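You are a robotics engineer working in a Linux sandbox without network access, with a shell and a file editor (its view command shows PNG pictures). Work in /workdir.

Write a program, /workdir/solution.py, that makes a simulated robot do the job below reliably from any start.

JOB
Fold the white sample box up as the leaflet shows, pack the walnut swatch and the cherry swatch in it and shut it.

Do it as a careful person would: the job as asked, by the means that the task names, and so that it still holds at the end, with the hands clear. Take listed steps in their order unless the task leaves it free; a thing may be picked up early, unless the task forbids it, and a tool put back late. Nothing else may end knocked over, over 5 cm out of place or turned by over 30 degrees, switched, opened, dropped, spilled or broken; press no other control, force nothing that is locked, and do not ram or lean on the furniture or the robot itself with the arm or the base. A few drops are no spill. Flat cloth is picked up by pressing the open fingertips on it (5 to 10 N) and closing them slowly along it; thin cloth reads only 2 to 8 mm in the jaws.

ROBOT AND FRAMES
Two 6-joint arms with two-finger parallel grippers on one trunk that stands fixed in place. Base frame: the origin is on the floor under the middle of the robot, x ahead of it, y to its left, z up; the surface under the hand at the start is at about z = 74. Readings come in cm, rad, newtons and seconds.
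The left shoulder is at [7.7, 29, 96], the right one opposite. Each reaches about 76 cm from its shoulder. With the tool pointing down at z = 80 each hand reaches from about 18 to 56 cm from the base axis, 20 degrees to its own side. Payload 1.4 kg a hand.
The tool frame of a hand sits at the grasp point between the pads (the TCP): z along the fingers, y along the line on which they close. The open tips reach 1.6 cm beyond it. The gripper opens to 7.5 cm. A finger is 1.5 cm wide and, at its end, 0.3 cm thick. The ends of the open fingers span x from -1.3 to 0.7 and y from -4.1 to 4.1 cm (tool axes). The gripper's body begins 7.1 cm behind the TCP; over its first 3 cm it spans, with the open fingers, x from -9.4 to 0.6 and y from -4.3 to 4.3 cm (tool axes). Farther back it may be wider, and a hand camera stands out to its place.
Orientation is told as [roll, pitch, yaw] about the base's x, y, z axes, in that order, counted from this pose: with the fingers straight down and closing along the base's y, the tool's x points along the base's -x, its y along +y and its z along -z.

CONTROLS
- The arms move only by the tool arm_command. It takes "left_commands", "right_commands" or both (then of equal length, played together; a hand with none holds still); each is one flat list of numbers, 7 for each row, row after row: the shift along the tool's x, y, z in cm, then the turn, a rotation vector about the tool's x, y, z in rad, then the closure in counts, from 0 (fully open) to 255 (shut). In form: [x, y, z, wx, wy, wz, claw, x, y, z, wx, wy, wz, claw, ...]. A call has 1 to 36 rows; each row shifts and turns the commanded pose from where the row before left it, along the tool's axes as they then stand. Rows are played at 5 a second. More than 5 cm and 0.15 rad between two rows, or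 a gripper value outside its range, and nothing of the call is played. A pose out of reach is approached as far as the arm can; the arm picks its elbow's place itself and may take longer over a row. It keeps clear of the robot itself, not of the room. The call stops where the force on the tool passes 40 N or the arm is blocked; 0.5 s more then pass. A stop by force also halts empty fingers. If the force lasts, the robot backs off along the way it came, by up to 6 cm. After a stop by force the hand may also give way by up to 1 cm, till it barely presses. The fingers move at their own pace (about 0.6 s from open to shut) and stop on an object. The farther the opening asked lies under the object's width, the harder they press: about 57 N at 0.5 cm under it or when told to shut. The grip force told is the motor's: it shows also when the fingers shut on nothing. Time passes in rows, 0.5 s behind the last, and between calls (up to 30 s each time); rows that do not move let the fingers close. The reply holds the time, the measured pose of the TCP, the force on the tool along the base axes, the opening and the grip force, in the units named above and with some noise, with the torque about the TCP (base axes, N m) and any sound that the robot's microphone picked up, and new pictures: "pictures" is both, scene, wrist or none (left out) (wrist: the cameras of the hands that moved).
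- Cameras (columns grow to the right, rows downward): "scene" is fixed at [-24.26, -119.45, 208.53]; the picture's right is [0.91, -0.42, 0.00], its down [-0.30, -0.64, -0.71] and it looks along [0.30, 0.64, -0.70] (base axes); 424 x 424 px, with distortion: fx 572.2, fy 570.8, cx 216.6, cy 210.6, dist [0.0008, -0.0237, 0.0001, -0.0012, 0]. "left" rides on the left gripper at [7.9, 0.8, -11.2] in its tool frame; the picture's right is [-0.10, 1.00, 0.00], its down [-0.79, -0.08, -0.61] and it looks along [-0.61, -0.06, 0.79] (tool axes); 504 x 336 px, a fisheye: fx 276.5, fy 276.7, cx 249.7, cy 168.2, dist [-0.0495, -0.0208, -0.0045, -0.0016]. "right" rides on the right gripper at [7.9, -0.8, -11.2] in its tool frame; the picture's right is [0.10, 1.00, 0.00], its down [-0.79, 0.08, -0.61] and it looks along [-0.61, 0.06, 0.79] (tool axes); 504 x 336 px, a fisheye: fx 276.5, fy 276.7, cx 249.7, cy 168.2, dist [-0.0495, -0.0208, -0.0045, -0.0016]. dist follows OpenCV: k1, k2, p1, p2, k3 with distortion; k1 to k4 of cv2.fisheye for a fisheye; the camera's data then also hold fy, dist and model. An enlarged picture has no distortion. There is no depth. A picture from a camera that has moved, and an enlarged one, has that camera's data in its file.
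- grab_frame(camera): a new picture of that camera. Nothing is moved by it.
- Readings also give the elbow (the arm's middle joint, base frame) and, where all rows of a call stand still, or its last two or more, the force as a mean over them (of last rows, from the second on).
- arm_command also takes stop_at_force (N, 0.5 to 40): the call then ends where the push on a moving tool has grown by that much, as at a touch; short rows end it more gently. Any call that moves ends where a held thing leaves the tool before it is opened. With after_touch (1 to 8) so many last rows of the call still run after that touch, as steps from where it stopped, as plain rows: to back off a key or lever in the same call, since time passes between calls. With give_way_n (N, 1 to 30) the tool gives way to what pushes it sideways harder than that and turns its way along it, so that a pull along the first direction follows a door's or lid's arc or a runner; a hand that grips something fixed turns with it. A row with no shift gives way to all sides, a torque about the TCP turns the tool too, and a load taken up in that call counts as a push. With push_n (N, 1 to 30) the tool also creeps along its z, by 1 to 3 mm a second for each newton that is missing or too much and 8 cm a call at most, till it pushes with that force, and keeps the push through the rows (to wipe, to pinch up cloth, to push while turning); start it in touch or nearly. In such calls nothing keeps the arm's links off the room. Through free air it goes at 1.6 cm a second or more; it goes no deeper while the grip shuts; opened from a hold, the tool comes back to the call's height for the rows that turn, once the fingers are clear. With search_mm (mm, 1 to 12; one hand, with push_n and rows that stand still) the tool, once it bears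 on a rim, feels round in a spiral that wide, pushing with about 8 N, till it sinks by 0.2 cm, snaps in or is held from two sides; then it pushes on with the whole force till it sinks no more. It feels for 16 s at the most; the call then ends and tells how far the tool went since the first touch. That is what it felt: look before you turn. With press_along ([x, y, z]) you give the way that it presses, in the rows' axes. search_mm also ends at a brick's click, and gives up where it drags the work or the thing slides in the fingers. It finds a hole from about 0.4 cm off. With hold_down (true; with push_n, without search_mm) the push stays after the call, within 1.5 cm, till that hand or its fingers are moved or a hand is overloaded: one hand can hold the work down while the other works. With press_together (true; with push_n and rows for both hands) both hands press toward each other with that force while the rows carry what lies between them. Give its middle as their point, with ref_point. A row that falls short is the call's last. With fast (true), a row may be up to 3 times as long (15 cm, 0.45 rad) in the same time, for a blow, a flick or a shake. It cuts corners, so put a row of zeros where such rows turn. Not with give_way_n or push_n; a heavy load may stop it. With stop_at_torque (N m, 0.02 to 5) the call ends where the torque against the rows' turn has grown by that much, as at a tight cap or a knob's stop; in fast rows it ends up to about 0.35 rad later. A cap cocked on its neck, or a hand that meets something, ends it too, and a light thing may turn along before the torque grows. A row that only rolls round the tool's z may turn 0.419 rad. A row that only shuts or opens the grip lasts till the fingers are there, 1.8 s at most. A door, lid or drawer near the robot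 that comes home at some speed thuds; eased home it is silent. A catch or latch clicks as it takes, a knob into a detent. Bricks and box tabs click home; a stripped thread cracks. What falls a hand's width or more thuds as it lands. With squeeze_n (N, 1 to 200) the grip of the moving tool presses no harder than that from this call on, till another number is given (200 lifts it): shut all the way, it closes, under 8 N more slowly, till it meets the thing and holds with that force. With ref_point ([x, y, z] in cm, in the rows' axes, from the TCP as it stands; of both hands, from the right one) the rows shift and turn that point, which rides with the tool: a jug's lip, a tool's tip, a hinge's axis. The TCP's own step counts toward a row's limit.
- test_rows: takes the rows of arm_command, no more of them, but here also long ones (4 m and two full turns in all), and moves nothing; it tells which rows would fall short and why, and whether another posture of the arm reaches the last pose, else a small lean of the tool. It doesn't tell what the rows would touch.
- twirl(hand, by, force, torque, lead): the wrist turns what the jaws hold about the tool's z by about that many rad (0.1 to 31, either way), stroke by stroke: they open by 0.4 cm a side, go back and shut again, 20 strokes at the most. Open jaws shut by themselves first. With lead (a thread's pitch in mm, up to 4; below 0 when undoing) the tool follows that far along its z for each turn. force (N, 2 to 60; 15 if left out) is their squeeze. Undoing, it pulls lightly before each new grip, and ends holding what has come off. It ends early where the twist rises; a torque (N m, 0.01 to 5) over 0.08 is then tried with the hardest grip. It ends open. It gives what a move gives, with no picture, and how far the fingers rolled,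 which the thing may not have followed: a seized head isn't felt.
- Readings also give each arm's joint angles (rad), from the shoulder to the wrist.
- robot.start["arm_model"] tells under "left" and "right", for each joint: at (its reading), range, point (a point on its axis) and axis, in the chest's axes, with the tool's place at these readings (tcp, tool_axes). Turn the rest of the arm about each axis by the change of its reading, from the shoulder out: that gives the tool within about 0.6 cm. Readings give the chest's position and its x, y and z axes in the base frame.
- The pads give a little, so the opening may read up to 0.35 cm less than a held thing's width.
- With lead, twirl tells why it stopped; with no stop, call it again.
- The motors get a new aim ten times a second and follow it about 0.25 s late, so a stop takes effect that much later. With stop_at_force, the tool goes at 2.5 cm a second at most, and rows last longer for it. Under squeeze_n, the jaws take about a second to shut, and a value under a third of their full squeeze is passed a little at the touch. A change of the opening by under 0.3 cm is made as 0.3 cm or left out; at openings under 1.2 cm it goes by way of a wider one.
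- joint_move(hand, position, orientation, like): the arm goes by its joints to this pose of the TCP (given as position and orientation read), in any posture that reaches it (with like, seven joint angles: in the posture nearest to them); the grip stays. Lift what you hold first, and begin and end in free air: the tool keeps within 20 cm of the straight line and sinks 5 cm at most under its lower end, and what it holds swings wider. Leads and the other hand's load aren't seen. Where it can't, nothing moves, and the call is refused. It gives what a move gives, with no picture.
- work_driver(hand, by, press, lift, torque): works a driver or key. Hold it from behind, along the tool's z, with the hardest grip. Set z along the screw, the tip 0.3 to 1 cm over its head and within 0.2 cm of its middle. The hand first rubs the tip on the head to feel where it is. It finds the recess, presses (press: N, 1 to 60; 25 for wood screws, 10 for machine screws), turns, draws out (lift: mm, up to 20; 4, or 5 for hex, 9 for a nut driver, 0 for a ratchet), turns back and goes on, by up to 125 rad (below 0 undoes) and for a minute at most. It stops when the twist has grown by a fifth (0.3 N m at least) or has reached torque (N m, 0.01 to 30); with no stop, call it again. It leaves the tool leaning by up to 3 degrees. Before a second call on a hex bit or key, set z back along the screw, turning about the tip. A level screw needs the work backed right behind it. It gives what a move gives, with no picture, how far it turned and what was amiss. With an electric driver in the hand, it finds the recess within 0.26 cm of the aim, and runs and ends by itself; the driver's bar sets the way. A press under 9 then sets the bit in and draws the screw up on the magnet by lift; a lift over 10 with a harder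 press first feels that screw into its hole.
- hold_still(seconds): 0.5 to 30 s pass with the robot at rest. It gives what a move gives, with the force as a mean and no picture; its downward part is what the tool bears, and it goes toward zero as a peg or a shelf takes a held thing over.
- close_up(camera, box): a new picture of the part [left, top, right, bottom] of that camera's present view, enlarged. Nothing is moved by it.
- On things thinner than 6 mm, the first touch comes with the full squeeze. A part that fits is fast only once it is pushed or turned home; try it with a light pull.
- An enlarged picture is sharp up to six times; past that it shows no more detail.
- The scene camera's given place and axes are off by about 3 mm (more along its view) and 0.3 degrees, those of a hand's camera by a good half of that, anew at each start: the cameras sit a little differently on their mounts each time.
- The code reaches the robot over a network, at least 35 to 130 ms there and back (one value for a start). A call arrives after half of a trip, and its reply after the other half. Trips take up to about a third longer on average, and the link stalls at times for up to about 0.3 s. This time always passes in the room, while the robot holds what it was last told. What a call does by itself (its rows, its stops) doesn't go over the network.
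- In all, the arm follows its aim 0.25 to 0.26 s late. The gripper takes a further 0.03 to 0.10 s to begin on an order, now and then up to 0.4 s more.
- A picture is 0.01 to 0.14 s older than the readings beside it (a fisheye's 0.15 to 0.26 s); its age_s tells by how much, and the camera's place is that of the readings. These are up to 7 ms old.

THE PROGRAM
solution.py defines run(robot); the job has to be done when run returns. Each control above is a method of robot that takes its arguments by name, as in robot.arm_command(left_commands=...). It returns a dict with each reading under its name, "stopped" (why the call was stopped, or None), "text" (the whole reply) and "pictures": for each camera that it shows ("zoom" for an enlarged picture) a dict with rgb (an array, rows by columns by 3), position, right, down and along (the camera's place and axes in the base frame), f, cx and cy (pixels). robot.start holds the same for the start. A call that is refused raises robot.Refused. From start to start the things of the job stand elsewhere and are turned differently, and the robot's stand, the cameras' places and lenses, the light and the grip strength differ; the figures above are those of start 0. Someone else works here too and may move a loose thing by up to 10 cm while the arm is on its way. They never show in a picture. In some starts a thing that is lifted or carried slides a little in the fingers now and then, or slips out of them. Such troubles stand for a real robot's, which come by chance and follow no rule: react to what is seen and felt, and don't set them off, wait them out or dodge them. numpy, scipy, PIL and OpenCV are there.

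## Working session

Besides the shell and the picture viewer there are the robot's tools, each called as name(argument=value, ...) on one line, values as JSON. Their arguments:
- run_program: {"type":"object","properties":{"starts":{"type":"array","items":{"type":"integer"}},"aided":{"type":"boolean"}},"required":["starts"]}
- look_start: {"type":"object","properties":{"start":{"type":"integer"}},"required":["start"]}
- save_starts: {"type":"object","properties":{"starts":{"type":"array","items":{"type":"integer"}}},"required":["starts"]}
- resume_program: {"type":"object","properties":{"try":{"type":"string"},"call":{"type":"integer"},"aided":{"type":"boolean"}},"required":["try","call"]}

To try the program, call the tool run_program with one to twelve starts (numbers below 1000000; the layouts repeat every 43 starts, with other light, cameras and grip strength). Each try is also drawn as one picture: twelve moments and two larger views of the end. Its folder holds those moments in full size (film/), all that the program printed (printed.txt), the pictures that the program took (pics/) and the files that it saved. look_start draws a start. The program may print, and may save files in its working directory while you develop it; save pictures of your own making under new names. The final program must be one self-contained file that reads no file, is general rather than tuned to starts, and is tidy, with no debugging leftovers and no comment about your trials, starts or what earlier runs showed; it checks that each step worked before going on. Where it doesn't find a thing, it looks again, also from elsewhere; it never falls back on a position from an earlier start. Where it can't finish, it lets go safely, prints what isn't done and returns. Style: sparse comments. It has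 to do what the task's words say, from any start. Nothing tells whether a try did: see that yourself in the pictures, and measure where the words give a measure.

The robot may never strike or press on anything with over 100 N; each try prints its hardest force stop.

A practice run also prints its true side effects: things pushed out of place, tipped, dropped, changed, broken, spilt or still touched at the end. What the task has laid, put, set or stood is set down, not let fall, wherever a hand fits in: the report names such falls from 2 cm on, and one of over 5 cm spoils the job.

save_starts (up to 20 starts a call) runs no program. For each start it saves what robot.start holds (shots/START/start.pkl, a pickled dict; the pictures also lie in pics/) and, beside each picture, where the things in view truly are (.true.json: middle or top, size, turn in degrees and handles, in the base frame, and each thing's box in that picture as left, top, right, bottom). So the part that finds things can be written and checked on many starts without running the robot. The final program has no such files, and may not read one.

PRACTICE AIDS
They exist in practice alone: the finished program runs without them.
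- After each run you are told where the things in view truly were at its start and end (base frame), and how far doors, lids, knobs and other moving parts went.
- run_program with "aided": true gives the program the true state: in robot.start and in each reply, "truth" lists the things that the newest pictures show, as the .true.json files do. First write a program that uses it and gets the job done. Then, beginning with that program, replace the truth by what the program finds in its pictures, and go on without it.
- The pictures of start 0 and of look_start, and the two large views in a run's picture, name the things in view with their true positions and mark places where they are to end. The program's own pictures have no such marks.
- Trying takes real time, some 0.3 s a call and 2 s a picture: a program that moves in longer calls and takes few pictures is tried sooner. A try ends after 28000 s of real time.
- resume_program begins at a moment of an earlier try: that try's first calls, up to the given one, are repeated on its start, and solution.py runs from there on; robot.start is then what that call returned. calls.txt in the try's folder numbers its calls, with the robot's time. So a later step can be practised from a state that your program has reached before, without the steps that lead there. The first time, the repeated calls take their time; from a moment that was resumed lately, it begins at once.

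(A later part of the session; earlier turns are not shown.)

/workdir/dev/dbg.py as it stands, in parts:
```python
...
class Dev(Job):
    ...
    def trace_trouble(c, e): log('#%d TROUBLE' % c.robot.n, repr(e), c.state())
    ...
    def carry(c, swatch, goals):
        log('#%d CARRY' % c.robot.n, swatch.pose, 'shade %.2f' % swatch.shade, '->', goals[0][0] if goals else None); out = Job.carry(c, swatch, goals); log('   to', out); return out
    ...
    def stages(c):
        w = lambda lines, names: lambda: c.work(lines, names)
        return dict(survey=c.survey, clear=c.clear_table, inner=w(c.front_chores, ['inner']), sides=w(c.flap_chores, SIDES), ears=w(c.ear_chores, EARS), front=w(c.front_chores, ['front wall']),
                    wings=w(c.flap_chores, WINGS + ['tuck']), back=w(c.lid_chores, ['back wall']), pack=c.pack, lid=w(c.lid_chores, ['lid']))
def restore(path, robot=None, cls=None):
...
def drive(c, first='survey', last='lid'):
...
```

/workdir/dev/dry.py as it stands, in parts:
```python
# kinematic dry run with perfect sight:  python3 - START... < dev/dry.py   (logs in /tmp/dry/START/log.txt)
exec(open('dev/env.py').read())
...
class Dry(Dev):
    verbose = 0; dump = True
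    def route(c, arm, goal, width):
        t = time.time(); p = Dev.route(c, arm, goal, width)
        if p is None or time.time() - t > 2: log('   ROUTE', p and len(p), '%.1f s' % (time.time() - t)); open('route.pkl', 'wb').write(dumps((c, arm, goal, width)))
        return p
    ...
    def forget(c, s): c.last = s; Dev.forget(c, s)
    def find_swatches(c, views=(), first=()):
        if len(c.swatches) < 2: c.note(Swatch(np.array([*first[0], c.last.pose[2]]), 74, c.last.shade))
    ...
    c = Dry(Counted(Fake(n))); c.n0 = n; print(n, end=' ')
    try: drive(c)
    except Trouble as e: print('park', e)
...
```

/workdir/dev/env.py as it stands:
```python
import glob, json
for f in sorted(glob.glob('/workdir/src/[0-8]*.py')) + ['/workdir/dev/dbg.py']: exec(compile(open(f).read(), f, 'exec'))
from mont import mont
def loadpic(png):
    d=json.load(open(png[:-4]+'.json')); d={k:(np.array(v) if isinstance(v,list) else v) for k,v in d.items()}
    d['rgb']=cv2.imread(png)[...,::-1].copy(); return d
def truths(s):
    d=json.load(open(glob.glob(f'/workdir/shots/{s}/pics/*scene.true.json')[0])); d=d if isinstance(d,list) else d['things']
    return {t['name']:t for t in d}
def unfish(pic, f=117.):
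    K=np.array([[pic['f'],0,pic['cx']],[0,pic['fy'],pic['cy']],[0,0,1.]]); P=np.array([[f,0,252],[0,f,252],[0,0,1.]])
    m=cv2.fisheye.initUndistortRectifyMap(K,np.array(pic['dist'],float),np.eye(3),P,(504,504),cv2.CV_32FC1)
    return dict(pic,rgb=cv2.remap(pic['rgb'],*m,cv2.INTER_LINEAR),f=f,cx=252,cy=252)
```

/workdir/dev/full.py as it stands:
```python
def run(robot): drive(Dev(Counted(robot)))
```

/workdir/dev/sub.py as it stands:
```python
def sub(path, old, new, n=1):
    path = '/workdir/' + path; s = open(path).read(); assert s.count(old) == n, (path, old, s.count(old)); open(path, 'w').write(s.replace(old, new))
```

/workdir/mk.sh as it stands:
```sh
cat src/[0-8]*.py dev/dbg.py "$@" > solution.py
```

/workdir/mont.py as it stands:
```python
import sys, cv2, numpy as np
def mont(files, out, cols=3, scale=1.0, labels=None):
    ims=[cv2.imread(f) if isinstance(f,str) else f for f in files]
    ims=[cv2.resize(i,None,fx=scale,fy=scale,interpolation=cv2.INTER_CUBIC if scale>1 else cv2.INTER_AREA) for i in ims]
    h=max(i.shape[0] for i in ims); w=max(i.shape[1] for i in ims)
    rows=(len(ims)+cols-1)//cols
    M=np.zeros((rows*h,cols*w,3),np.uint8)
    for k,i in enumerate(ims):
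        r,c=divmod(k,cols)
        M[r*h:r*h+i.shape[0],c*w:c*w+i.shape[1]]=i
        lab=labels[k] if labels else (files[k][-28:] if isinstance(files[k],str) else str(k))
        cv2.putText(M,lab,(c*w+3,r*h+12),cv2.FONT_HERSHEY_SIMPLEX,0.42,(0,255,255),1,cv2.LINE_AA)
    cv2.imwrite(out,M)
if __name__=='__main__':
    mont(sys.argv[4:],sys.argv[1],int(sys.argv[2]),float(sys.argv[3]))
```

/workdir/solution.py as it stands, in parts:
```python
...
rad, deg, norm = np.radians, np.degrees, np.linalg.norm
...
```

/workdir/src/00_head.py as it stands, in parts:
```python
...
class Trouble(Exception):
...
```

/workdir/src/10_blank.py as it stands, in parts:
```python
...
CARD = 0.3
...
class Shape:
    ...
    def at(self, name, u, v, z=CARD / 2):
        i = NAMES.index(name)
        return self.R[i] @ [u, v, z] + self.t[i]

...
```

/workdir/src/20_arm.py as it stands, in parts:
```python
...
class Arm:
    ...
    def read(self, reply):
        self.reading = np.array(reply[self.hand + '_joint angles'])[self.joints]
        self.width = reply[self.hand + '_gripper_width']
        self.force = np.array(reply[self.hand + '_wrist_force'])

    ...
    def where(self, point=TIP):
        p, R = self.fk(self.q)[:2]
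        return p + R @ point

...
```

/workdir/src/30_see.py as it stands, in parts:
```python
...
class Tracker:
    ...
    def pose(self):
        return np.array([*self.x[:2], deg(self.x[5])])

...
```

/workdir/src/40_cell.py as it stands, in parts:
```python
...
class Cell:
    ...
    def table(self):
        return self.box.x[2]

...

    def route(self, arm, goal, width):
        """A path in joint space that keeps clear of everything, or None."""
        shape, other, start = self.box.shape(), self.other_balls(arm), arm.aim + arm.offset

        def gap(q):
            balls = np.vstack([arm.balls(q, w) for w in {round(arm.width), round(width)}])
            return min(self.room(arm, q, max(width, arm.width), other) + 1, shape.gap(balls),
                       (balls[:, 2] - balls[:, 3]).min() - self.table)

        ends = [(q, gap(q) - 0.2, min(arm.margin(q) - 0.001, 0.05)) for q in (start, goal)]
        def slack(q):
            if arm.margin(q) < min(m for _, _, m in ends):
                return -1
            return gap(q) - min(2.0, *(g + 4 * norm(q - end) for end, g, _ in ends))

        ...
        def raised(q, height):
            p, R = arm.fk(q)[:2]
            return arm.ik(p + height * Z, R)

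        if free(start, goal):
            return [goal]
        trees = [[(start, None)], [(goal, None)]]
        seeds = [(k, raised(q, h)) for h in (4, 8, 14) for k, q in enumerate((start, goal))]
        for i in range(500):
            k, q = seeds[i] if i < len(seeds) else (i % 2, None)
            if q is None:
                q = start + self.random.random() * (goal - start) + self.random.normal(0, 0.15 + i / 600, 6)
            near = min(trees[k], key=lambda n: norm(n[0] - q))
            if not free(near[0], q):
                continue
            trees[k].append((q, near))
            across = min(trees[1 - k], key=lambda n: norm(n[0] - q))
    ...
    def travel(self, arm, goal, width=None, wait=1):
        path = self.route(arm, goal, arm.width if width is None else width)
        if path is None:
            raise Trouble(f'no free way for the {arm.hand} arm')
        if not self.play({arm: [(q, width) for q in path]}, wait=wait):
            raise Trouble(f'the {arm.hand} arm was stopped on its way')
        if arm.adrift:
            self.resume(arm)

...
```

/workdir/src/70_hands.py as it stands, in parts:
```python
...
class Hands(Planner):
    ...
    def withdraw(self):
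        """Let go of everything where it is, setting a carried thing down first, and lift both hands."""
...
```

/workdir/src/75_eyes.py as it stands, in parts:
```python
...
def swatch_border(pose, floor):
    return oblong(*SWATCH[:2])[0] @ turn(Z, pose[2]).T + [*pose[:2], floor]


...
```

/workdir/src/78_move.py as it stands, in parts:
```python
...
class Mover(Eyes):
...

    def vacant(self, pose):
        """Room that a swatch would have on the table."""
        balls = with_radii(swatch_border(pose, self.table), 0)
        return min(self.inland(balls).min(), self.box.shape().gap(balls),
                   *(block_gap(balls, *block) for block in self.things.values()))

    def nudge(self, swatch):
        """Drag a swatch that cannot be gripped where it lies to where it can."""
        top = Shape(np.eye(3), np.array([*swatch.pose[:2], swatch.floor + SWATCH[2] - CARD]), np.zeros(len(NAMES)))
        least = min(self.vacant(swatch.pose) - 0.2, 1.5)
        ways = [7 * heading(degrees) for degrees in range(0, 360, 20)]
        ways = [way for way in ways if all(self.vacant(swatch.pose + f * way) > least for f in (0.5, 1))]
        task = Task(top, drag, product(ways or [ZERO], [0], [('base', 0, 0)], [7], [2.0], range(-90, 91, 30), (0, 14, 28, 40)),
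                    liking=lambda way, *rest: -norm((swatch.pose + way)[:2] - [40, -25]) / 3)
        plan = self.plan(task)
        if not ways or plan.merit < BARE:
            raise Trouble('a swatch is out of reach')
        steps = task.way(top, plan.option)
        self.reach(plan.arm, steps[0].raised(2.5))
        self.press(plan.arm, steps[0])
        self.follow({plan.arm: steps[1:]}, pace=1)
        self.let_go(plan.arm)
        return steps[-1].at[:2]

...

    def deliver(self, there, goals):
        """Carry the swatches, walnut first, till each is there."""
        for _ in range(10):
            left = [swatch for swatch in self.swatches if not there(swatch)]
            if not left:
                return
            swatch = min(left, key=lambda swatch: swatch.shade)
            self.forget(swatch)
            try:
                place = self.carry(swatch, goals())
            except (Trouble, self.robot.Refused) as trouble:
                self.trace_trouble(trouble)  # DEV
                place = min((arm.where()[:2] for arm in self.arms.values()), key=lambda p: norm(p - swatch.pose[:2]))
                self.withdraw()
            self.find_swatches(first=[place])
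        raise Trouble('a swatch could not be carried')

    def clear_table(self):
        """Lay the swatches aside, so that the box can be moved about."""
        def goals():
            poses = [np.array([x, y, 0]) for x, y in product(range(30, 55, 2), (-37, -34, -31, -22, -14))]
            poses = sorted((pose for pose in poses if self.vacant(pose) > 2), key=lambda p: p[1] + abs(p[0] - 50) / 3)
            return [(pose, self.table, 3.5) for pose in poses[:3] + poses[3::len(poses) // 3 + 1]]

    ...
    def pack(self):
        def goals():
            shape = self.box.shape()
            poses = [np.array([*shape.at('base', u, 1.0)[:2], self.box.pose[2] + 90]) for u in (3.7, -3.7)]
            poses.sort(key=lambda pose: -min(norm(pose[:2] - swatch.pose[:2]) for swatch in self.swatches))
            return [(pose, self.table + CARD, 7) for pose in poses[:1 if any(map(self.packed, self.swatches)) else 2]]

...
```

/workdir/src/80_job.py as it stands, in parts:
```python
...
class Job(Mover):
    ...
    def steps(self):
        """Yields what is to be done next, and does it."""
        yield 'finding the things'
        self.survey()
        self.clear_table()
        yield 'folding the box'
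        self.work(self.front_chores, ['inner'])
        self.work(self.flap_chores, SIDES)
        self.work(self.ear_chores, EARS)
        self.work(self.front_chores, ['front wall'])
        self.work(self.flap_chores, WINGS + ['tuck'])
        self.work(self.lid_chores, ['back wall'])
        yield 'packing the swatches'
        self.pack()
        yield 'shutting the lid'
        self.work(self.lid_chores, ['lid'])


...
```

```bash
cd /workdir && python3 - <<'EOF'
exec(open('dev/env.py').read())
G=pickle.load(open('dev/geo.pkl','rb'))
for s in range(40):
    T=truths(s); t=T['white sample box']
    print(s,'near',G[s]['near'],'leaf',G[s]['leaflet'].round(0),'box',t['centre'][:2],t['yaw'],[(k[0],*v['centre'][:2],v['yaw']) for k,v in T.items() if 'swatch' in k and 'goal' not in k])
EOF
grep -h TROUBLE -B3 /tmp/dry/0/log.txt /tmp/dry/7/log.txt | cut -c1-200; grep MOVE /tmp/dry/[0-7]/log.txt
```

```text
0 near 15.0 leaf [57. 23.  7.] box [34.1, 13.0] -25.0 [('w', 20.2, -18.3, 130.0), ('c', 42.5, -18.0, 57.0)]
1 near 14.0 leaf [61. 25. 14.] box [37.0, 28.5] 27.0 [('w', 22.5, -15.4, -48.0), ('c', 24.0, 6.8, 144.0)]
2 near 22.0 leaf [ 68.  16. -12.] box [41.0, 10.6] -29.0 [('w', 33.8, -26.5, -171.0), ('c', 37.3, -14.4, 152.0)]
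3 near 25.0 leaf [71. 13. 11.] box [51.2, 5.1] 7.0 [('w', 36.1, -19.3, -137.0), ('c', 49.6, -21.4, -44.0)]
4 near 15.0 leaf [54. 27.  1.] box [31.6, 4.3] -8.0 [('w', 24.8, -22.7, -11.0), ('c', 57.7, -10.7, -110.0)]
5 near 9.0 leaf [57. 24.  0.] box [35.5, 24.1] 38.0 [('w', 24.6, -10.4, 90.0), ('c', 38.0, -14.0, -125.0)]
6 near 26.0 leaf [74. 16. -2.] box [43.7, 19.5] -18.0 [('w', 47.2, -23.7, 53.0), ('c', 58.4, -10.0, 140.0)]
7 near 23.0 leaf [69. 21. 16.] box [40.9, 9.3] -18.0 [('w', 34.1, -21.2, 62.0), ('c', 57.4, -14.9, -67.0)]
8 near 21.0 leaf [ 66.   6. -13.] box [37.5, -1.7] -7.0 [('w', 33.0, -30.0, -140.0), ('c', 59.9, -26.9, 103.0)]
9 near 26.0 leaf [75. -1. -2.] box [45.2, -1.7] -30.0 [('w', 41.2, -34.0, 160.0), ('c', 59.5, -25.9, -142.0)]
10 near 18.0 leaf [59. 18. 10.] box [34.1, 3.8] -5.0 [('w', 30.0, -24.7, 166.0), ('c', 59.6, -24.0, -180.0)]
11 near 25.0 leaf [67. 29.  6.] box [41.9, 12.7] -3.0 [('w', 37.3, -25.7, -38.0), ('c', 58.8, -20.7, 63.0)]
12 near 12.0 leaf [ 60.  19. -14.] box [28.2, 6.1] -6.0 [('w', 35.7, -20.2, 55.0), ('c', 48.6, -20.9, 146.0)]
13 near 18.0 leaf [54. 21. -4.] box [34.1, 25.3] -2.0 [('w', 32.4, -2.4, 87.0), ('c', 45.3, -9.1, -22.0)]
14 near 5.0 leaf [49. 32. 12.] box [26.1, 15.4] 25.0 [('w', 21.5, -15.6, 142.0), ('c', 37.2, -13.2, -108.0)]
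15 near 29.0 leaf [74. 24.  6.] box [48.0, 12.0] -7.0 [('w', 45.1, -23.4, -33.0), ('c', 59.5, -16.1, -135.0)]
16 near 17.0 leaf [65. 15.  0.] box [37.8, 3.7] -4.0 [('w', 24.0, -32.3, -159.0), ('c', 40.2, -25.6, 27.0)]
17 near 10.0 leaf [56. 25. -4.] box [36.6, 11.7] -7.0 [('w', 25.5, -19.9, 129.0), ('c', 40.2, -22.7, -127.0)]
18 near 12.0 leaf [55. 29.  2.] box [31.9, 13.8] 14.0 [('w', 25.3, -18.1, 115.0), ('c', 42.0, -12.3, 100.0)]
19 near 12.0 leaf [57. 16.  3.] box [29.9, 6.6] -17.0 [('w', 27.5, -27.6, -122.0), ('c', 41.2, -18.2, -37.0)]
20 near 22.0 leaf [66. 23. -6.] box [38.3, 18.9] -5.0 [('w', 44.1, -10.6, -78.0), ('c', 66.3, -7.0, -146.0)]
21 near 14.0 leaf [56.  7.  6.] box [29.7, 14.4] 2.0 [('w', 32.4, -13.7, -158.0), ('c', 37.9, -30.8, -14.0)]
22 near 16.0 leaf [64.  8. -3.] box [36.8, -1.0] 18.0 [('w', 23.0, -27.2, 59.0), ('c', 48.7, -23.7, -160.0)]
23 near 19.0 leaf [61. 15.  0.] box [37.5, 17.0] -4.0 [('w', 37.0, -12.4, -171.0), ('c', 52.6, -22.3, -125.0)]
24 near 26.0 leaf [75. 12.  0.] box [47.5, 10.1] 7.0 [('w', 35.2, -13.5, 155.0), ('c', 48.3, -21.7, -46.0)]
25 near 8.0 leaf [57. 18. -8.] box [24.9, 4.5] 5.0 [('w', 36.2, -29.2, -106.0), ('c', 43.8, -12.2, -179.0)]
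26 near 17.0 leaf [62. 21. 10.] box [35.9, 7.7] -29.0 [('w', 28.6, -21.7, -48.0), ('c', 54.3, -19.5, -127.0)]
27 near 11.0 leaf [54. 33.  6.] box [29.7, 16.5] 10.0 [('w', 22.4, -9.9, -105.0), ('c', 45.6, -15.8, 173.0)]
28 near 16.0 leaf [54. 12. -2.] box [38.7, 23.4] -4.0 [('w', 33.5, -9.3, 2.0), ('c', 51.7, -3.8, -17.0)]
29 near 16.0 leaf [64. 24.  5.] box [37.2, 10.2] 1.0 [('w', 20.8, -15.3, 103.0), ('c', 40.7, -21.4, 104.0)]
30 near 19.0 leaf [66. 16. -6.] box [43.8, 14.3] 28.0 [('w', 25.6, -6.0, -90.0), ('c', 56.0, -15.7, -175.0)]
31 near 16.0 leaf [69. 29. -5.] box [32.4, 11.9] 3.0 [('w', 55.0, 4.5, -140.0), ('c', 51.4, -15.3, 4.0)]
32 near 21.0 leaf [64. 20. -6.] box [40.4, 19.4] 13.0 [('w', 50.1, -8.0, -12.0), ('c', 38.3, -18.1, -31.0)]
33 near 11.0 leaf [60.  5. 20.] box [32.5, 15.1] 22.0 [('w', 23.0, -21.7, -92.0), ('c', 41.5, -17.4, -95.0)]
34 near 14.0 leaf [ 58.  26. -13.] box [34.4, 25.6] 15.0 [('w', 28.4, -8.8, -98.0), ('c', 42.8, 0.8, 88.0)]
35 near 26.0 leaf [77.  2. -2.] box [45.8, 12.5] 16.0 [('w', 38.7, -31.5, -40.0), ('c', 56.3, -24.6, 47.0)]
36 near 15.0 leaf [55. 10.  3.] box [32.3, 5.4] -10.0 [('w', 20.7, -32.6, 53.0), ('c', 33.8, -27.1, 125.0)]
37 near 24.0 leaf [67. 34. 10.] box [49.1, 18.3] 25.0 [('w', 32.6, -6.7, -136.0), ('c', 51.3, -16.6, 117.0)]
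38 near 11.0 leaf [51.  8.  8.] box [28.4, 12.0] -16.0 [('w', 23.8, -9.5, -25.0), ('c', 37.6, -14.1, -27.0)]
39 near 23.0 leaf [71. 17.  2.] box [40.8, 13.3] 10.0 [('w', 41.8, -13.7, 11.0), ('c', 59.0, -26.9, 176.0)]
== clear (real 0 s, cpu 84 s)
#0 CARRY [ 20.2 -18.3 130. ] shade 0.00 -> [ 50 -37   0]
   NUDGE
#0 TROUBLE Trouble('a swatch is out of reach') t=0  None
--
#251 = t=357  None | est (39.0 -2.0 15)
#251 PINCH_UP far wing: left ('far wing', 21, 1, -14) merit 1.35 help None
   ROUTE None 2.8 s
#251 TROUBLE Trouble('no free way for the right arm') t=357  None
/tmp/dry/0/log.txt:#30 MOVE [ 34.1  13.  -25. ] -> [ 31.  10. -30.]
/tmp/dry/0/log.txt:#72 MOVE [ 31.  10. -30.] -> [ 33. -10. -30.]
/tmp/dry/0/log.txt:#153 MOVE [ 33. -10. -30.] -> [ 39. -10.   0.]
/tmp/dry/0/log.txt:#204 MOVE [ 39. -10.   0.] -> [39.  2.  0.]
/tmp/dry/0/log.txt:#264 MOVE [39.  2.  0.] -> [39. -2. 15.]
/tmp/dry/0/log.txt:#332 MOVE [39. -2. 15.] -> [ 37. -10. -15.]
/tmp/dry/1/log.txt:#28 MOVE [37.  28.5 27. ] -> [37. 14. 30.]
/tmp/dry/1/log.txt:#137 MOVE [37. 14. 27.] -> [39. 14.  0.]
/tmp/dry/1/log.txt:#238 MOVE [39. 14.  0.] -> [39. -2. 15.]
/tmp/dry/1/log.txt:#309 MOVE [39. -2. 15.] -> [ 37. -10. -15.]
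/tmp/dry/2/log.txt:#58 MOVE [ 41.   10.6 -29. ] -> [ 37.   6. -30.]
/tmp/dry/2/log.txt:#155 MOVE [ 37.   6. -29.] -> [ 41.   6. -30.]
/tmp/dry/2/log.txt:#234 MOVE [ 41.   6. -29.] -> [39. -2. 15.]
/tmp/dry/2/log.txt:#305 MOVE [39. -2. 15.] -> [ 37. -10. -15.]
/tmp/dry/3/log.txt:#21 MOVE [51.2  5.1  7. ] -> [45.  2.  0.]
/tmp/dry/3/log.txt:#39 MOVE [45.  2.  0.] -> [39. 10. 15.]
/tmp/dry/3/log.txt:#151 MOVE [39. 10. 15.] -> [39. 10. -0.]
/tmp/dry/3/log.txt:#251 MOVE [39. 10. -0.] -> [39. -2. 15.]
/tmp/dry/3/log.txt:#321 MOVE [39. -2. 15.] -> [ 37. -10. -15.]
/tmp/dry/4/log.txt:#57 MOVE [31.6  4.3 -8. ] -> [37. -2. 30.]
/tmp/dry/4/log.txt:#140 MOVE [37. -2. 30.] -> [ 41. -10.  15.]
/tmp/dry/4/log.txt:#190 MOVE [ 41. -10.  15.] -> [39.  2. -0.]
/tmp/dry/4/log.txt:#254 MOVE [39.  2. -0.] -> [39. -2. 15.]
/tmp/dry/4/log.txt:#322 MOVE [39. -2. 15.] -> [ 35. -10. -15.]
/tmp/dry/5/log.txt:#28 MOVE [35.5 24.1 38. ] -> [35. 14. 45.]
/tmp/dry/5/log.txt:#122 MOVE [35. 14. 45.] -> [41. -2. 45.]
/tmp/dry/5/log.txt:#173 MOVE [41. -2. 45.] -> [39. -2. 15.]
/tmp/dry/5/log.txt:#205 MOVE [39. -2. 15.] -> [39.  2. -0.]
/tmp/dry/5/log.txt:#267 MOVE [39.  2. -0.] -> [39. -2. 15.]
/tmp/dry/5/log.txt:#335 MOVE [39. -2. 15.] -> [ 37. -10. -15.]
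/tmp/dry/6/log.txt:#28 MOVE [ 43.7  19.5 -18. ] -> [ 39.   2. -30.]
/tmp/dry/6/log.txt:#142 MOVE [ 39.   2. -30.] -> [39.  2.  0.]
/tmp/dry/6/log.txt:#244 MOVE [39.  2. -0.] -> [41. -6. 15.]
/tmp/dry/7/log.txt:#28 MOVE [ 40.9   9.3 -18. ] -> [ 37.   6. -30.]
/tmp/dry/7/log.txt:#158 MOVE [ 37.   6. -30.] -> [ 41.   6. -30.]
/tmp/dry/7/log.txt:#237 MOVE [ 41.   6. -30.] -> [39. -2. 15.]
/tmp/dry/7/log.txt:#313 MOVE [39. -2. 15.] -> [ 37. -10. -15.]
```

```bash
cd /workdir && export OMP_NUM_THREADS=1 OPENBLAS_NUM_THREADS=1; python3 - <<'EOF'
exec(open('dev/sub.py').read())
sub('src/40_cell.py','''    def route(self, arm, goal, width):
        """A path in joint space that keeps clear of everything, or None."""''','''    def route(self, arm, goal, width, caution):
        """A path in joint space whose clearance grows away from its ends by caution cm a rad, or None."""''')
sub('src/40_cell.py',"g + 4 * norm(q - end)","g + caution * norm(q - end)")
sub('src/40_cell.py',"for i in range(500):","for i in range(250):")
sub('src/40_cell.py','''        path = self.route(arm, goal, arm.width if width is None else width)
        if path is None:
            raise Trouble(f'no free way for the {arm.hand} arm')
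''','''        for caution in (4, 1.5, 0):
            if path := self.route(arm, goal, arm.width if width is None else width, caution):
                break
        else:
            raise Trouble(f'no free way for the {arm.hand} arm')
''')
sub('dev/dry.py',"def route(c, arm, goal, width):\n        t = time.time(); p = Dev.route(c, arm, goal, width)","def route(c, arm, goal, width, k):\n        t = time.time(); p = Dev.route(c, arm, goal, width, k)")
s=open('src/78_move.py').read()
a=s.index('    def deliver(')
s=s[:a]+'''    def deliver(self, goals):
        """Carry the swatches, walnut first, as long as goals(swatch) names places for one."""
        for _ in range(12):
            left = [swatch for swatch in self.swatches if goals(swatch)]
            if not left:
                return
            swatch = min(left, key=lambda swatch: swatch.shade)
            places, place = goals(swatch), swatch.pose[:2]
            self.forget(swatch)
            try:
                place = self.carry(swatch, places)
            except (Trouble, self.robot.Refused) as trouble:
                self.trace_trouble(trouble)  # DEV
                place = next((arm.where()[:2] for arm in self.arms.values() if len(arm.load)), place)
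                self.withdraw()
            self.find_swatches(first=[place])
        raise Trouble('a swatch could not be carried')

    def aside(self, swatch):
        """Places that are more out of the box's way than where a swatch lies."""
        edge = swatch_border(swatch.pose, 0)[:, 1].max()
        poses = [np.array([x, y, 0]) for x, y in product(range(30, 55, 2), (-37, -34, -31, -28, -22, -14)) if y < edge - 6]
        poses = sorted((pose for pose in poses if edge > -25 and self.vacant(pose, swatch) > 1.8),
                       key=lambda pose: pose[1] + abs(pose[0] - 50) / 3)
        return [(pose, self.table, 3.5) for pose in poses[:3] + poses[3::len(poses) // 3 + 1]]

    def packed(self, swatch):
        shape = self.box.shape()
        u, v, _ = ((swatch_border(swatch.pose, 0) - shape.t[0]) @ shape.R[0]).T
        return np.abs(u).max() < 9 and -6.8 < v.min() and v.max() < 8.4

    def inside(self, swatch):
        """The free places in the box for a swatch that is not packed."""
        poses = [np.array([*self.box.shape().at('base', u, 1.0)[:2], self.box.pose[2] + 90]) for u in (3.7, -3.7)]
        other, = (other for other in self.swatches if other is not swatch)
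        poses.sort(key=lambda pose: -norm(pose[:2] - other.pose[:2]))
        return [] if self.packed(swatch) else [(pose, self.table + CARD, 7) for pose in poses[:2 - self.packed(other)]]


'''
s=s.replace('''    def vacant(self, pose):
        """Room that a swatch would have on the table."""''','''    def vacant(self, pose, swatch):
        """Room that a swatch would have on the table."""''')
s=s.replace("for block in self.things.values()))\n\n    def nudge","for thing, block in self.things.items() if thing is not swatch))\n\n    def nudge")
s=s.replace("self.vacant(swatch.pose) - 0.2","self.vacant(swatch.pose, swatch) - 0.2").replace("self.vacant(swatch.pose + f * way)","self.vacant(swatch.pose + f * way, swatch)")
s=s.replace("range(-90, 91, 30), (0, 14, 28, 40)),","range(-90, 91, 30), (*PITCHES, 40)),")
open('src/78_move.py','w').write(s)
sub('src/80_job.py',"self.clear_table()","self.deliver(self.aside)")
sub('src/80_job.py',"        self.pack()\n","        self.deliver(self.inside)\n")
sub('dev/dbg.py',"clear=c.clear_table","clear=lambda: c.deliver(c.aside)")
sub('dev/dbg.py',"pack=c.pack","pack=lambda: c.deliver(c.inside)")
sub('dev/dry.py',"try: drive(c)","try: drive(c, last=os.environ.get('LAST', 'lid'))")
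EOF
grep -n "self.packed(other)" src/78_move.py; (LAST=clear timeout 560 python3 - $(seq 0 19) < dev/dry.py > /tmp/dry/a.txt 2>&1 & LAST=clear timeout 560 python3 - $(seq 20 39) < dev/dry.py > /tmp/dry/b.txt 2>&1; wait); cat /tmp/dry/a.txt /tmp/dry/b.txt | paste - - | grep -v "CARRY . [012] NUDGE 0 TROUBLE 0 LIMIT 0"
```

```text
170:        return [] if self.packed(swatch) else [(pose, self.table + CARD, 7) for pose in poses[:2 - self.packed(other)]]
0 finished	   sim 39 s, real 3 s; MOVE 0 slide 0 CARRY [ 3 NUDGE 1 TROUBLE 0 LIMIT 0
1 finished	   sim 42 s, real 3 s; MOVE 0 slide 0 CARRY [ 3 NUDGE 0 TROUBLE 0 LIMIT 0
20 finished	   sim 41 s, real 2 s; MOVE 0 slide 0 CARRY [ 3 NUDGE 1 TROUBLE 0 LIMIT 0
29 finished	   sim 42 s, real 2 s; MOVE 0 slide 0 CARRY [ 3 NUDGE 1 TROUBLE 0 LIMIT 0
33 finished	   sim 42 s, real 4 s; MOVE 0 slide 0 CARRY [ 3 NUDGE 1 TROUBLE 0 LIMIT 0
```

```bash
cd /workdir && export OMP_NUM_THREADS=1 OPENBLAS_NUM_THREADS=1; sh mk.sh dev/full.py; python3 -c "import ast;ast.parse(open('solution.py').read())"; mkdir -p /tmp/snap && cp -r src dev /tmp/snap/; nohup nice -n 19 python3 - 6 8 9 10 12 13 14 15 16 17 18 19 20 21 22 25 27 36 38 < dev/dry.py > /tmp/dry/a.txt 2>&1 &
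```

```text
(no output)
```

run_program(starts=[11,2,4,1], aided=true)

```text
start 11: the program ran to its end; ended at 978 s after 672 calls; force stops 2, the hardest at 48 N; side effects: none; picture: runs/064_start11/film.png
truly, at the start (base frame, cm): white sample box middle [41.9, 12.7, 74.1], turned -3.0 degrees; walnut swatch middle [37.3, -25.7, 74.8], turned -38.0 degrees; white sample box inside top [41.9, 12.9, 74.3], turned -3.0 degrees; cherry swatch middle [58.8, -20.7, 74.8], turned 63.0 degrees; white sample box left side middle [29.9, 13.2, 74.1], turned to 0.0 degrees (shut 90.0, open 0.0); white sample box left front ear middle [29.5, 2.5, 74.1], turned to -0.0 degrees (shut 90.0, open 0.0); white sample box left back ear middle [30.4, 23.7, 74.1], turned to 0.0 degrees (shut 90.0, open 0.0); white sample box front wall middle [41.5, 2.2, 74.1], turned to -0.0 degrees (shut 90.0, open 0.0); white sample box back wall middle [42.4, 23.2, 74.1], turned to -0.0 degrees (shut 90.0, open 0.0); white sample box wall top middle [41.3, -0.5, 74.1], turned to -0.0 degrees (shut 90.0, open 0.0); white sample box inner wall middle [41.2, -3.2, 74.1], turned to 0.0 degrees (shut 90.0, open 0.0); white sample box left lid wing middle [31.9, 34.0, 74.1], turned to 0.0 degrees (shut 90.0, open 0.0); white sample box right side middle [53.9, 12.1, 74.1], turned to 0.0 degrees (shut 90.0, open 0.0); white sample box lid middle [42.8, 33.2, 74.1], turned to 0.0 degrees (shut 90.0, open 0.0); white sample box right front ear middle [53.4, 1.4, 74.1], turned to -0.0 degrees (shut 90.0, open 0.0); white sample box right back ear middle [54.4, 22.6, 74.1], turned to 0.0 degrees (shut 90.0, open 0.0)
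truly, at the end (base frame, cm): white sample box middle [43.3, 8.7, 74.1], turned -24.0 degrees; walnut swatch middle [50.3, -36.4, 74.8], turned 1.0 degrees; white sample box inside top [43.4, 8.8, 74.3], turned -24.0 degrees; cherry swatch middle [36.2, -36.4, 74.8], turned 0.0 degrees; white sample box left lid wing middle [41.7, 32.2, 74.2], turned to 0.4 degrees (shut 90.0, open 0.0); white sample box left back ear middle [40.1, 18.9, 76.6], turned to 84.8 degrees (shut 90.0, open 0.0); white sample box lid flap middle [55.5, 36.2, 74.2], turned to 0.2 degrees (shut 90.0, open 0.0); white sample box lid middle [51.6, 27.5, 74.1], turned to -0.0 degrees (shut 90.0, open 0.0); white sample box left side middle [34.4, 12.6, 76.5], turned to 87.6 degrees (shut 90.0, open 0.0); white sample box back wall middle [47.6, 18.3, 74.2], turned to 0.0 degrees (shut 90.0, open 0.0); white sample box right back ear middle [53.2, 12.9, 76.8], turned to 89.8 degrees (shut 90.0, open 0.0); white sample box inner wall middle [38.0, -3.2, 79.8], turned to 11.4 degrees (shut 90.0, open 0.0); white sample box right lid wing middle [61.8, 23.3, 74.2], turned to 0.0 degrees (shut 90.0, open 0.0); white sample box left front ear middle [33.7, 4.0, 76.6], turned to 83.3 degrees (shut 90.0, open 0.0); white sample box wall top middle [38.4, -2.3, 77.4], turned to 19.3 degrees (shut 90.0, open 0.0)
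truly, parts that move: white sample box left side turns from 90 (shut) to 0 (open) degrees: 0 at the start, 0 to 160.8 on the way, 87.6 at the end; white sample box left front ear turns from 90 (shut) to 0 (open) degrees: -0 at the start, -76.5 to 172 on the way, 83.3 at the end; white sample box left back ear turns from 90 (shut) to 0 (open) degrees: 0 at the start, -76.4 to 172 on the way, 84.8 at the end; white sample box front wall turns from 90 (shut) to 0 (open) degrees: -0 at the start, -0.3 to 90.7 on the way, 38.4 at the end; white sample box back wall turns from 90 (shut) to 0 (open) degrees: -0 at the start, -0.5 to 1.7 on the way, 0 at the end; white sample box wall top turns from 90 (shut) to 0 (open) degrees: -0 at the start, -0.2 to 95.6 on the way, 19.3 at the end; white sample box inner wall turns from 90 (shut) to 0 (open) degrees: 0 at the start, 0 to 33.9 on the way, 11.4 at the end; white sample box left lid wing turns from 90 (shut) to 0 (open) degrees: 0 at the start, 0 to 0.5 on the way, 0.4 at the end
solution.py:481: RuntimeWarning: invalid value encountered in sqrt
  return deg(np.sqrt(np.diag(self.C)[self.FOLD][NAMES.index(name)]))
gave up in front the front wall would not stay folded

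start 2: the program ran to its end; ended at 120 s after 66 calls; force stops 0; side effects: none; picture: runs/064_start2/film.png
truly, at the start (base frame, cm): white sample box middle [41.0, 10.6, 74.1], turned -29.0 degrees; walnut swatch middle [33.8, -26.5, 74.8], turned -171.0 degrees; white sample box inside top [41.1, 10.7, 74.3], turned -29.0 degrees; cherry swatch middle [37.3, -14.4, 74.8], turned 152.0 degrees; white sample box left side middle [30.5, 16.5, 74.1], turned to 0.0 degrees (shut 90.0, open 0.0); white sample box left front ear middle [25.3, 7.1, 74.1], turned to -0.0 degrees (shut 90.0, open 0.0); white sample box front wall middle [35.8, 1.4, 74.1], turned to -0.0 degrees (shut 90.0, open 0.0); white sample box wall top middle [34.5, -0.9, 74.1], turned to -0.0 degrees (shut 90.0, open 0.0); white sample box inner wall middle [33.2, -3.2, 74.1], turned to 0.0 degrees (shut 90.0, open 0.0); white sample box left back ear middle [35.7, 25.6, 74.1], turned to 0.0 degrees (shut 90.0, open 0.0); white sample box back wall middle [46.2, 19.7, 74.1], turned to -0.0 degrees (shut 90.0, open 0.0); white sample box right side middle [51.5, 4.7, 74.1], turned to 0.0 degrees (shut 90.0, open 0.0); white sample box right front ear middle [46.2, -4.7, 74.1], turned to -0.0 degrees (shut 90.0, open 0.0); white sample box right back ear middle [56.6, 13.8, 74.1], turned to 0.0 degrees (shut 90.0, open 0.0); white sample box left lid wing middle [41.6, 34.1, 74.1], turned to 0.0 degrees (shut 90.0, open 0.0); white sample box lid middle [51.1, 28.5, 74.1], turned to 0.0 degrees (shut 90.0, open 0.0)
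truly, at the end (base frame, cm): white sample box middle [41.0, 10.6, 74.1], turned -29.0 degrees; walnut swatch middle [49.5, -36.0, 74.8], turned -179.0 degrees; white sample box inside top [41.1, 10.7, 74.3], turned -29.0 degrees; cherry swatch middle [36.2, -36.4, 74.8], turned -177.0 degrees; white sample box left lid wing middle [41.6, 34.1, 74.1], turned to 0.0 degrees (shut 90.0, open 0.0); white sample box left back ear middle [35.7, 25.6, 74.1], turned to 0.0 degrees (shut 90.0, open 0.0); white sample box left side middle [30.5, 16.5, 74.1], turned to 0.0 degrees (shut 90.0, open 0.0); white sample box lid middle [51.1, 28.5, 74.1], turned to 0.0 degrees (shut 90.0, open 0.0); white sample box lid flap middle [55.8, 36.8, 74.1], turned to 0.0 degrees (shut 90.0, open 0.0); white sample box back wall middle [46.2, 19.7, 74.1], turned to -0.0 degrees (shut 90.0, open 0.0); white sample box left front ear middle [25.3, 7.1, 74.1], turned to -0.0 degrees (shut 90.0, open 0.0); white sample box right lid wing middle [60.8, 23.3, 74.1], turned to 0.0 degrees (shut 90.0, open 0.0); white sample box inner wall middle [33.2, -3.2, 74.1], turned to 0.0 degrees (shut 90.0, open 0.0); white sample box right back ear middle [56.6, 13.8, 74.1], turned to 0.0 degrees (shut 90.0, open 0.0); white sample box right front ear middle [46.2, -4.7, 74.1], turned to -0.0 degrees (shut 90.0, open 0.0); white sample box wall top middle [34.5, -0.9, 74.1], turned to -0.0 degrees (shut 90.0, open 0.0)
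truly, parts that move: white sample box left side turns from 90 (shut) to 0 (open) degrees: 0 at the start, 0 to 0 on the way, 0 at the end; white sample box left front ear turns from 90 (shut) to 0 (open) degrees: -0 at the start, -0 to -0 on the way, -0 at the end; white sample box front wall turns from 90 (shut) to 0 (open) degrees: -0 at the start, -0 to -0 on the way, -0 at the end; white sample box wall top turns from 90 (shut) to 0 (open) degrees: -0 at the start, -0 to -0 on the way, -0 at the end; white sample box inner wall turns from 90 (shut) to 0 (open) degrees: 0 at the start, 0 to 0 on the way, 0 at the end; white sample box left back ear turns from 90 (shut) to 0 (open) degrees: 0 at the start, 0 to 0 on the way, 0 at the end; white sample box back wall turns from 90 (shut) to 0 (open) degrees: -0 at the start, -0 to -0 on the way, -0 at the end; white sample box right side turns from 90 (shut) to 0 (open) degrees: 0 at the start, 0 to 0 on the way, 0 at the end
gave up in clear a swatch was not found

start 4: the program ran to its end; ended at 958 s after 647 calls; force stops 1, the hardest at 40 N; side effects: none; picture: runs/064_start4/film.png
truly, at the start (base frame, cm): white sample box middle [31.6, 4.3, 74.1], turned -8.0 degrees; walnut swatch middle [24.8, -22.7, 74.8], turned -11.0 degrees; white sample box inside top [31.6, 4.5, 74.3], turned -8.0 degrees; cherry swatch middle [57.7, -10.7, 74.8], turned -110.0 degrees; white sample box left side middle [19.7, 5.9, 74.1], turned to 0.0 degrees (shut 90.0, open 0.0); white sample box back wall middle [33.0, 14.8, 74.1], turned to -0.0 degrees (shut 90.0, open 0.0); white sample box inner wall middle [29.5, -11.4, 74.1], turned to 0.0 degrees (shut 90.0, open 0.0); white sample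 box left back ear middle [21.1, 16.3, 74.1], turned to 0.0 degrees (shut 90.0, open 0.0); white sample box front wall middle [30.2, -6.1, 74.1], turned to -0.0 degrees (shut 90.0, open 0.0); white sample box right front ear middle [42.1, -7.9, 74.1], turned to -0.0 degrees (shut 90.0, open 0.0); white sample box wall top middle [29.8, -8.8, 74.1], turned to -0.0 degrees (shut 90.0, open 0.0); white sample box left front ear middle [18.3, -4.7, 74.1], turned to -0.0 degrees (shut 90.0, open 0.0); white sample box right side middle [43.5, 2.7, 74.1], turned to 0.0 degrees (shut 90.0, open 0.0); white sample box right back ear middle [44.9, 13.1, 74.1], turned to 0.0 degrees (shut 90.0, open 0.0); white sample box lid middle [34.3, 24.7, 74.1], turned to 0.0 degrees (shut 90.0, open 0.0); white sample box left lid wing middle [23.5, 26.4, 74.1], turned to 0.0 degrees (shut 90.0, open 0.0)
truly, at the end (base frame, cm): white sample box middle [39.6, 10.4, 74.2], turned 17.0 degrees; walnut swatch middle [30.9, -37.0, 74.8], turned 0.0 degrees; white sample box inside top [39.6, 10.5, 74.3], turned 17.0 degrees; cherry swatch middle [50.4, -36.6, 74.8], turned -179.0 degrees; white sample box lid flap middle [30.6, 39.1, 74.2], turned to 0.2 degrees (shut 90.0, open 0.0); white sample box lid middle [33.5, 30.0, 74.1], turned to 0.0 degrees (shut 90.0, open 0.0); white sample box right lid wing middle [43.9, 33.5, 74.2], turned to 0.1 degrees (shut 90.0, open 0.0); white sample box left lid wing middle [22.9, 27.0, 74.2], turned to 0.2 degrees (shut 90.0, open 0.0); white sample box back wall middle [36.5, 20.4, 74.2], turned to -0.0 degrees (shut 90.0, open 0.0); white sample box right back ear middle [44.2, 20.0, 76.7], turned to 90.7 degrees (shut 90.0, open 0.0); white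 sample box left back ear middle [30.1, 15.7, 76.9], turned to 88.6 degrees (shut 90.0, open 0.0); leaflet middle [63.9, 27.1, 87.3], turned -90.0 degrees; white sample box right side middle [49.0, 13.3, 76.5], turned to 84.8 degrees (shut 90.0, open 0.0); white sample box left side middle [30.0, 7.4, 76.5], turned to 79.9 degrees (shut 90.0, open 0.0); white sample box right front ear middle [48.6, 4.9, 76.8], turned to 88.6 degrees (shut 90.0, open 0.0); white sample box left front ear middle [35.1, 0.7, 77.0], turned to 89.0 degrees (shut 90.0, open 0.0)
truly, parts that move: white sample box left side turns from 90 (shut) to 0 (open) degrees: 0 at the start, 0 to 145.9 on the way, 79.9 at the end; white sample box back wall turns from 90 (shut) to 0 (open) degrees: -0 at the start, -1.2 to 2.8 on the way, -0 at the end; white sample box inner wall turns from 90 (shut) to 0 (open) degrees: 0 at the start, 0 to 109.4 on the way, 61.7 at the end; white sample box left back ear turns from 90 (shut) to 0 (open) degrees: 0 at the start, -24.2 to 172 on the way, 88.6 at the end; white sample box front wall turns from 90 (shut) to 0 (open) degrees: -0 at the start, -0.4 to 90.8 on the way, 14 at the end; white sample box right front ear turns from 90 (shut) to 0 (open) degrees: -0 at the start, -77.1 to 172 on the way, 88.6 at the end; white sample box wall top turns from 90 (shut) to 0 (open) degrees: -0 at the start, -0.7 to 95.8 on the way, 54.1 at the end; white sample box left front ear turns from 90 (shut) to 0 (open) degrees: -0 at the start, -24.2 to 172 on the way, 89 at the end
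gave up in front the front wall would not stay folded

start 1: the program ran to its end; ended at 313 s after 162 calls; force stops 0; side effects: none; picture: runs/064_start1/film.png
truly, at the start (base frame, cm): white sample box middle [37.0, 28.5, 74.1], turned 27.0 degrees; walnut swatch middle [22.5, -15.4, 74.8], turned -48.0 degrees; white sample box inside top [36.9, 28.6, 74.3], turned 27.0 degrees; cherry swatch middle [24.0, 6.8, 74.8], turned 144.0 degrees; white sample box back wall middle [32.1, 37.8, 74.1], turned to -0.0 degrees (shut 90.0, open 0.0); white sample box right side middle [47.7, 34.0, 74.1], turned to 0.0 degrees (shut 90.0, open 0.0); white sample box right back ear middle [42.8, 43.3, 74.1], turned to 0.0 degrees (shut 90.0, open 0.0); white sample box left side middle [26.3, 23.0, 74.1], turned to 0.0 degrees (shut 90.0, open 0.0); white sample box left front ear middle [31.2, 13.4, 74.1], turned to -0.0 degrees (shut 90.0, open 0.0); white sample box front wall middle [41.8, 19.1, 74.1], turned to -0.0 degrees (shut 90.0, open 0.0); white sample box left back ear middle [21.5, 32.3, 74.1], turned to 0.0 degrees (shut 90.0, open 0.0); white sample box lid middle [27.6, 46.7, 74.1], turned to 0.0 degrees (shut 90.0, open 0.0); white sample box wall top middle [43.0, 16.7, 74.1], turned to -0.0 degrees (shut 90.0, open 0.0); white sample box right front ear middle [52.6, 24.4, 74.1], turned to -0.0 degrees (shut 90.0, open 0.0); white sample box right lid wing middle [37.2, 52.0, 74.1], turned to 0.0 degrees (shut 90.0, open 0.0); white sample box inner wall middle [44.2, 14.4, 74.1], turned to 0.0 degrees (shut 90.0, open 0.0)
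truly, at the end (base frame, cm): white sample box middle [37.0, 28.5, 74.1], turned 27.0 degrees; walnut swatch middle [40.4, -30.9, 74.8], turned 0.0 degrees; white sample box inside top [36.9, 28.6, 74.3], turned 27.0 degrees; cherry swatch middle [24.0, 6.8, 74.8], turned 144.0 degrees; white sample box back wall middle [32.1, 37.8, 74.1], turned to -0.0 degrees (shut 90.0, open 0.0); white sample box lid middle [27.6, 46.7, 74.1], turned to 0.0 degrees (shut 90.0, open 0.0); white sample box left lid wing middle [17.6, 42.0, 74.1], turned to 0.0 degrees (shut 90.0, open 0.0); white sample box right lid wing middle [37.2, 52.0, 74.1], turned to 0.0 degrees (shut 90.0, open 0.0); white sample box left back ear middle [21.5, 32.3, 74.1], turned to 0.0 degrees (shut 90.0, open 0.0); white sample box right back ear middle [42.8, 43.3, 74.1], turned to 0.0 degrees (shut 90.0, open 0.0); white sample box lid flap middle [23.2, 55.2, 74.1], turned to 0.0 degrees (shut 90.0, open 0.0); white sample box left side middle [26.3, 23.0, 74.1], turned to 0.0 degrees (shut 90.0, open 0.0); white sample box right side middle [47.7, 34.0, 74.1], turned to 0.0 degrees (shut 90.0, open 0.0); white sample box front wall middle [41.8, 19.1, 74.1], turned to -0.0 degrees (shut 90.0, open 0.0); white sample box wall top middle [43.0, 16.7, 74.1], turned to -0.0 degrees (shut 90.0, open 0.0); white sample box left front ear middle [31.2, 13.4, 74.1], turned to -0.0 degrees (shut 90.0, open 0.0)
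truly, parts that move: white sample box back wall turns from 90 (shut) to 0 (open) degrees: -0 at the start, -0 to -0 on the way, -0 at the end; white sample box right side turns from 90 (shut) to 0 (open) degrees: 0 at the start, 0 to 0 on the way, 0 at the end; white sample box right back ear turns from 90 (shut) to 0 (open) degrees: 0 at the start, 0 to 0 on the way, 0 at the end; white sample box left side turns from 90 (shut) to 0 (open) degrees: 0 at the start, 0 to 0 on the way, 0 at the end; white sample box left front ear turns from 90 (shut) to 0 (open) degrees: -0 at the start, -0 to -0 on the way, -0 at the end; white sample box front wall turns from 90 (shut) to 0 (open) degrees: -0 at the start, -0 to -0 on the way, -0 at the end; white sample box left back ear turns from 90 (shut) to 0 (open) degrees: 0 at the start, 0 to 0 on the way, 0 at the end; white sample box lid turns from 90 (shut) to 0 (open) degrees: 0 at the start, 0 to 0 on the way, 0 at the end
gave up in clear a swatch could not be carried
```

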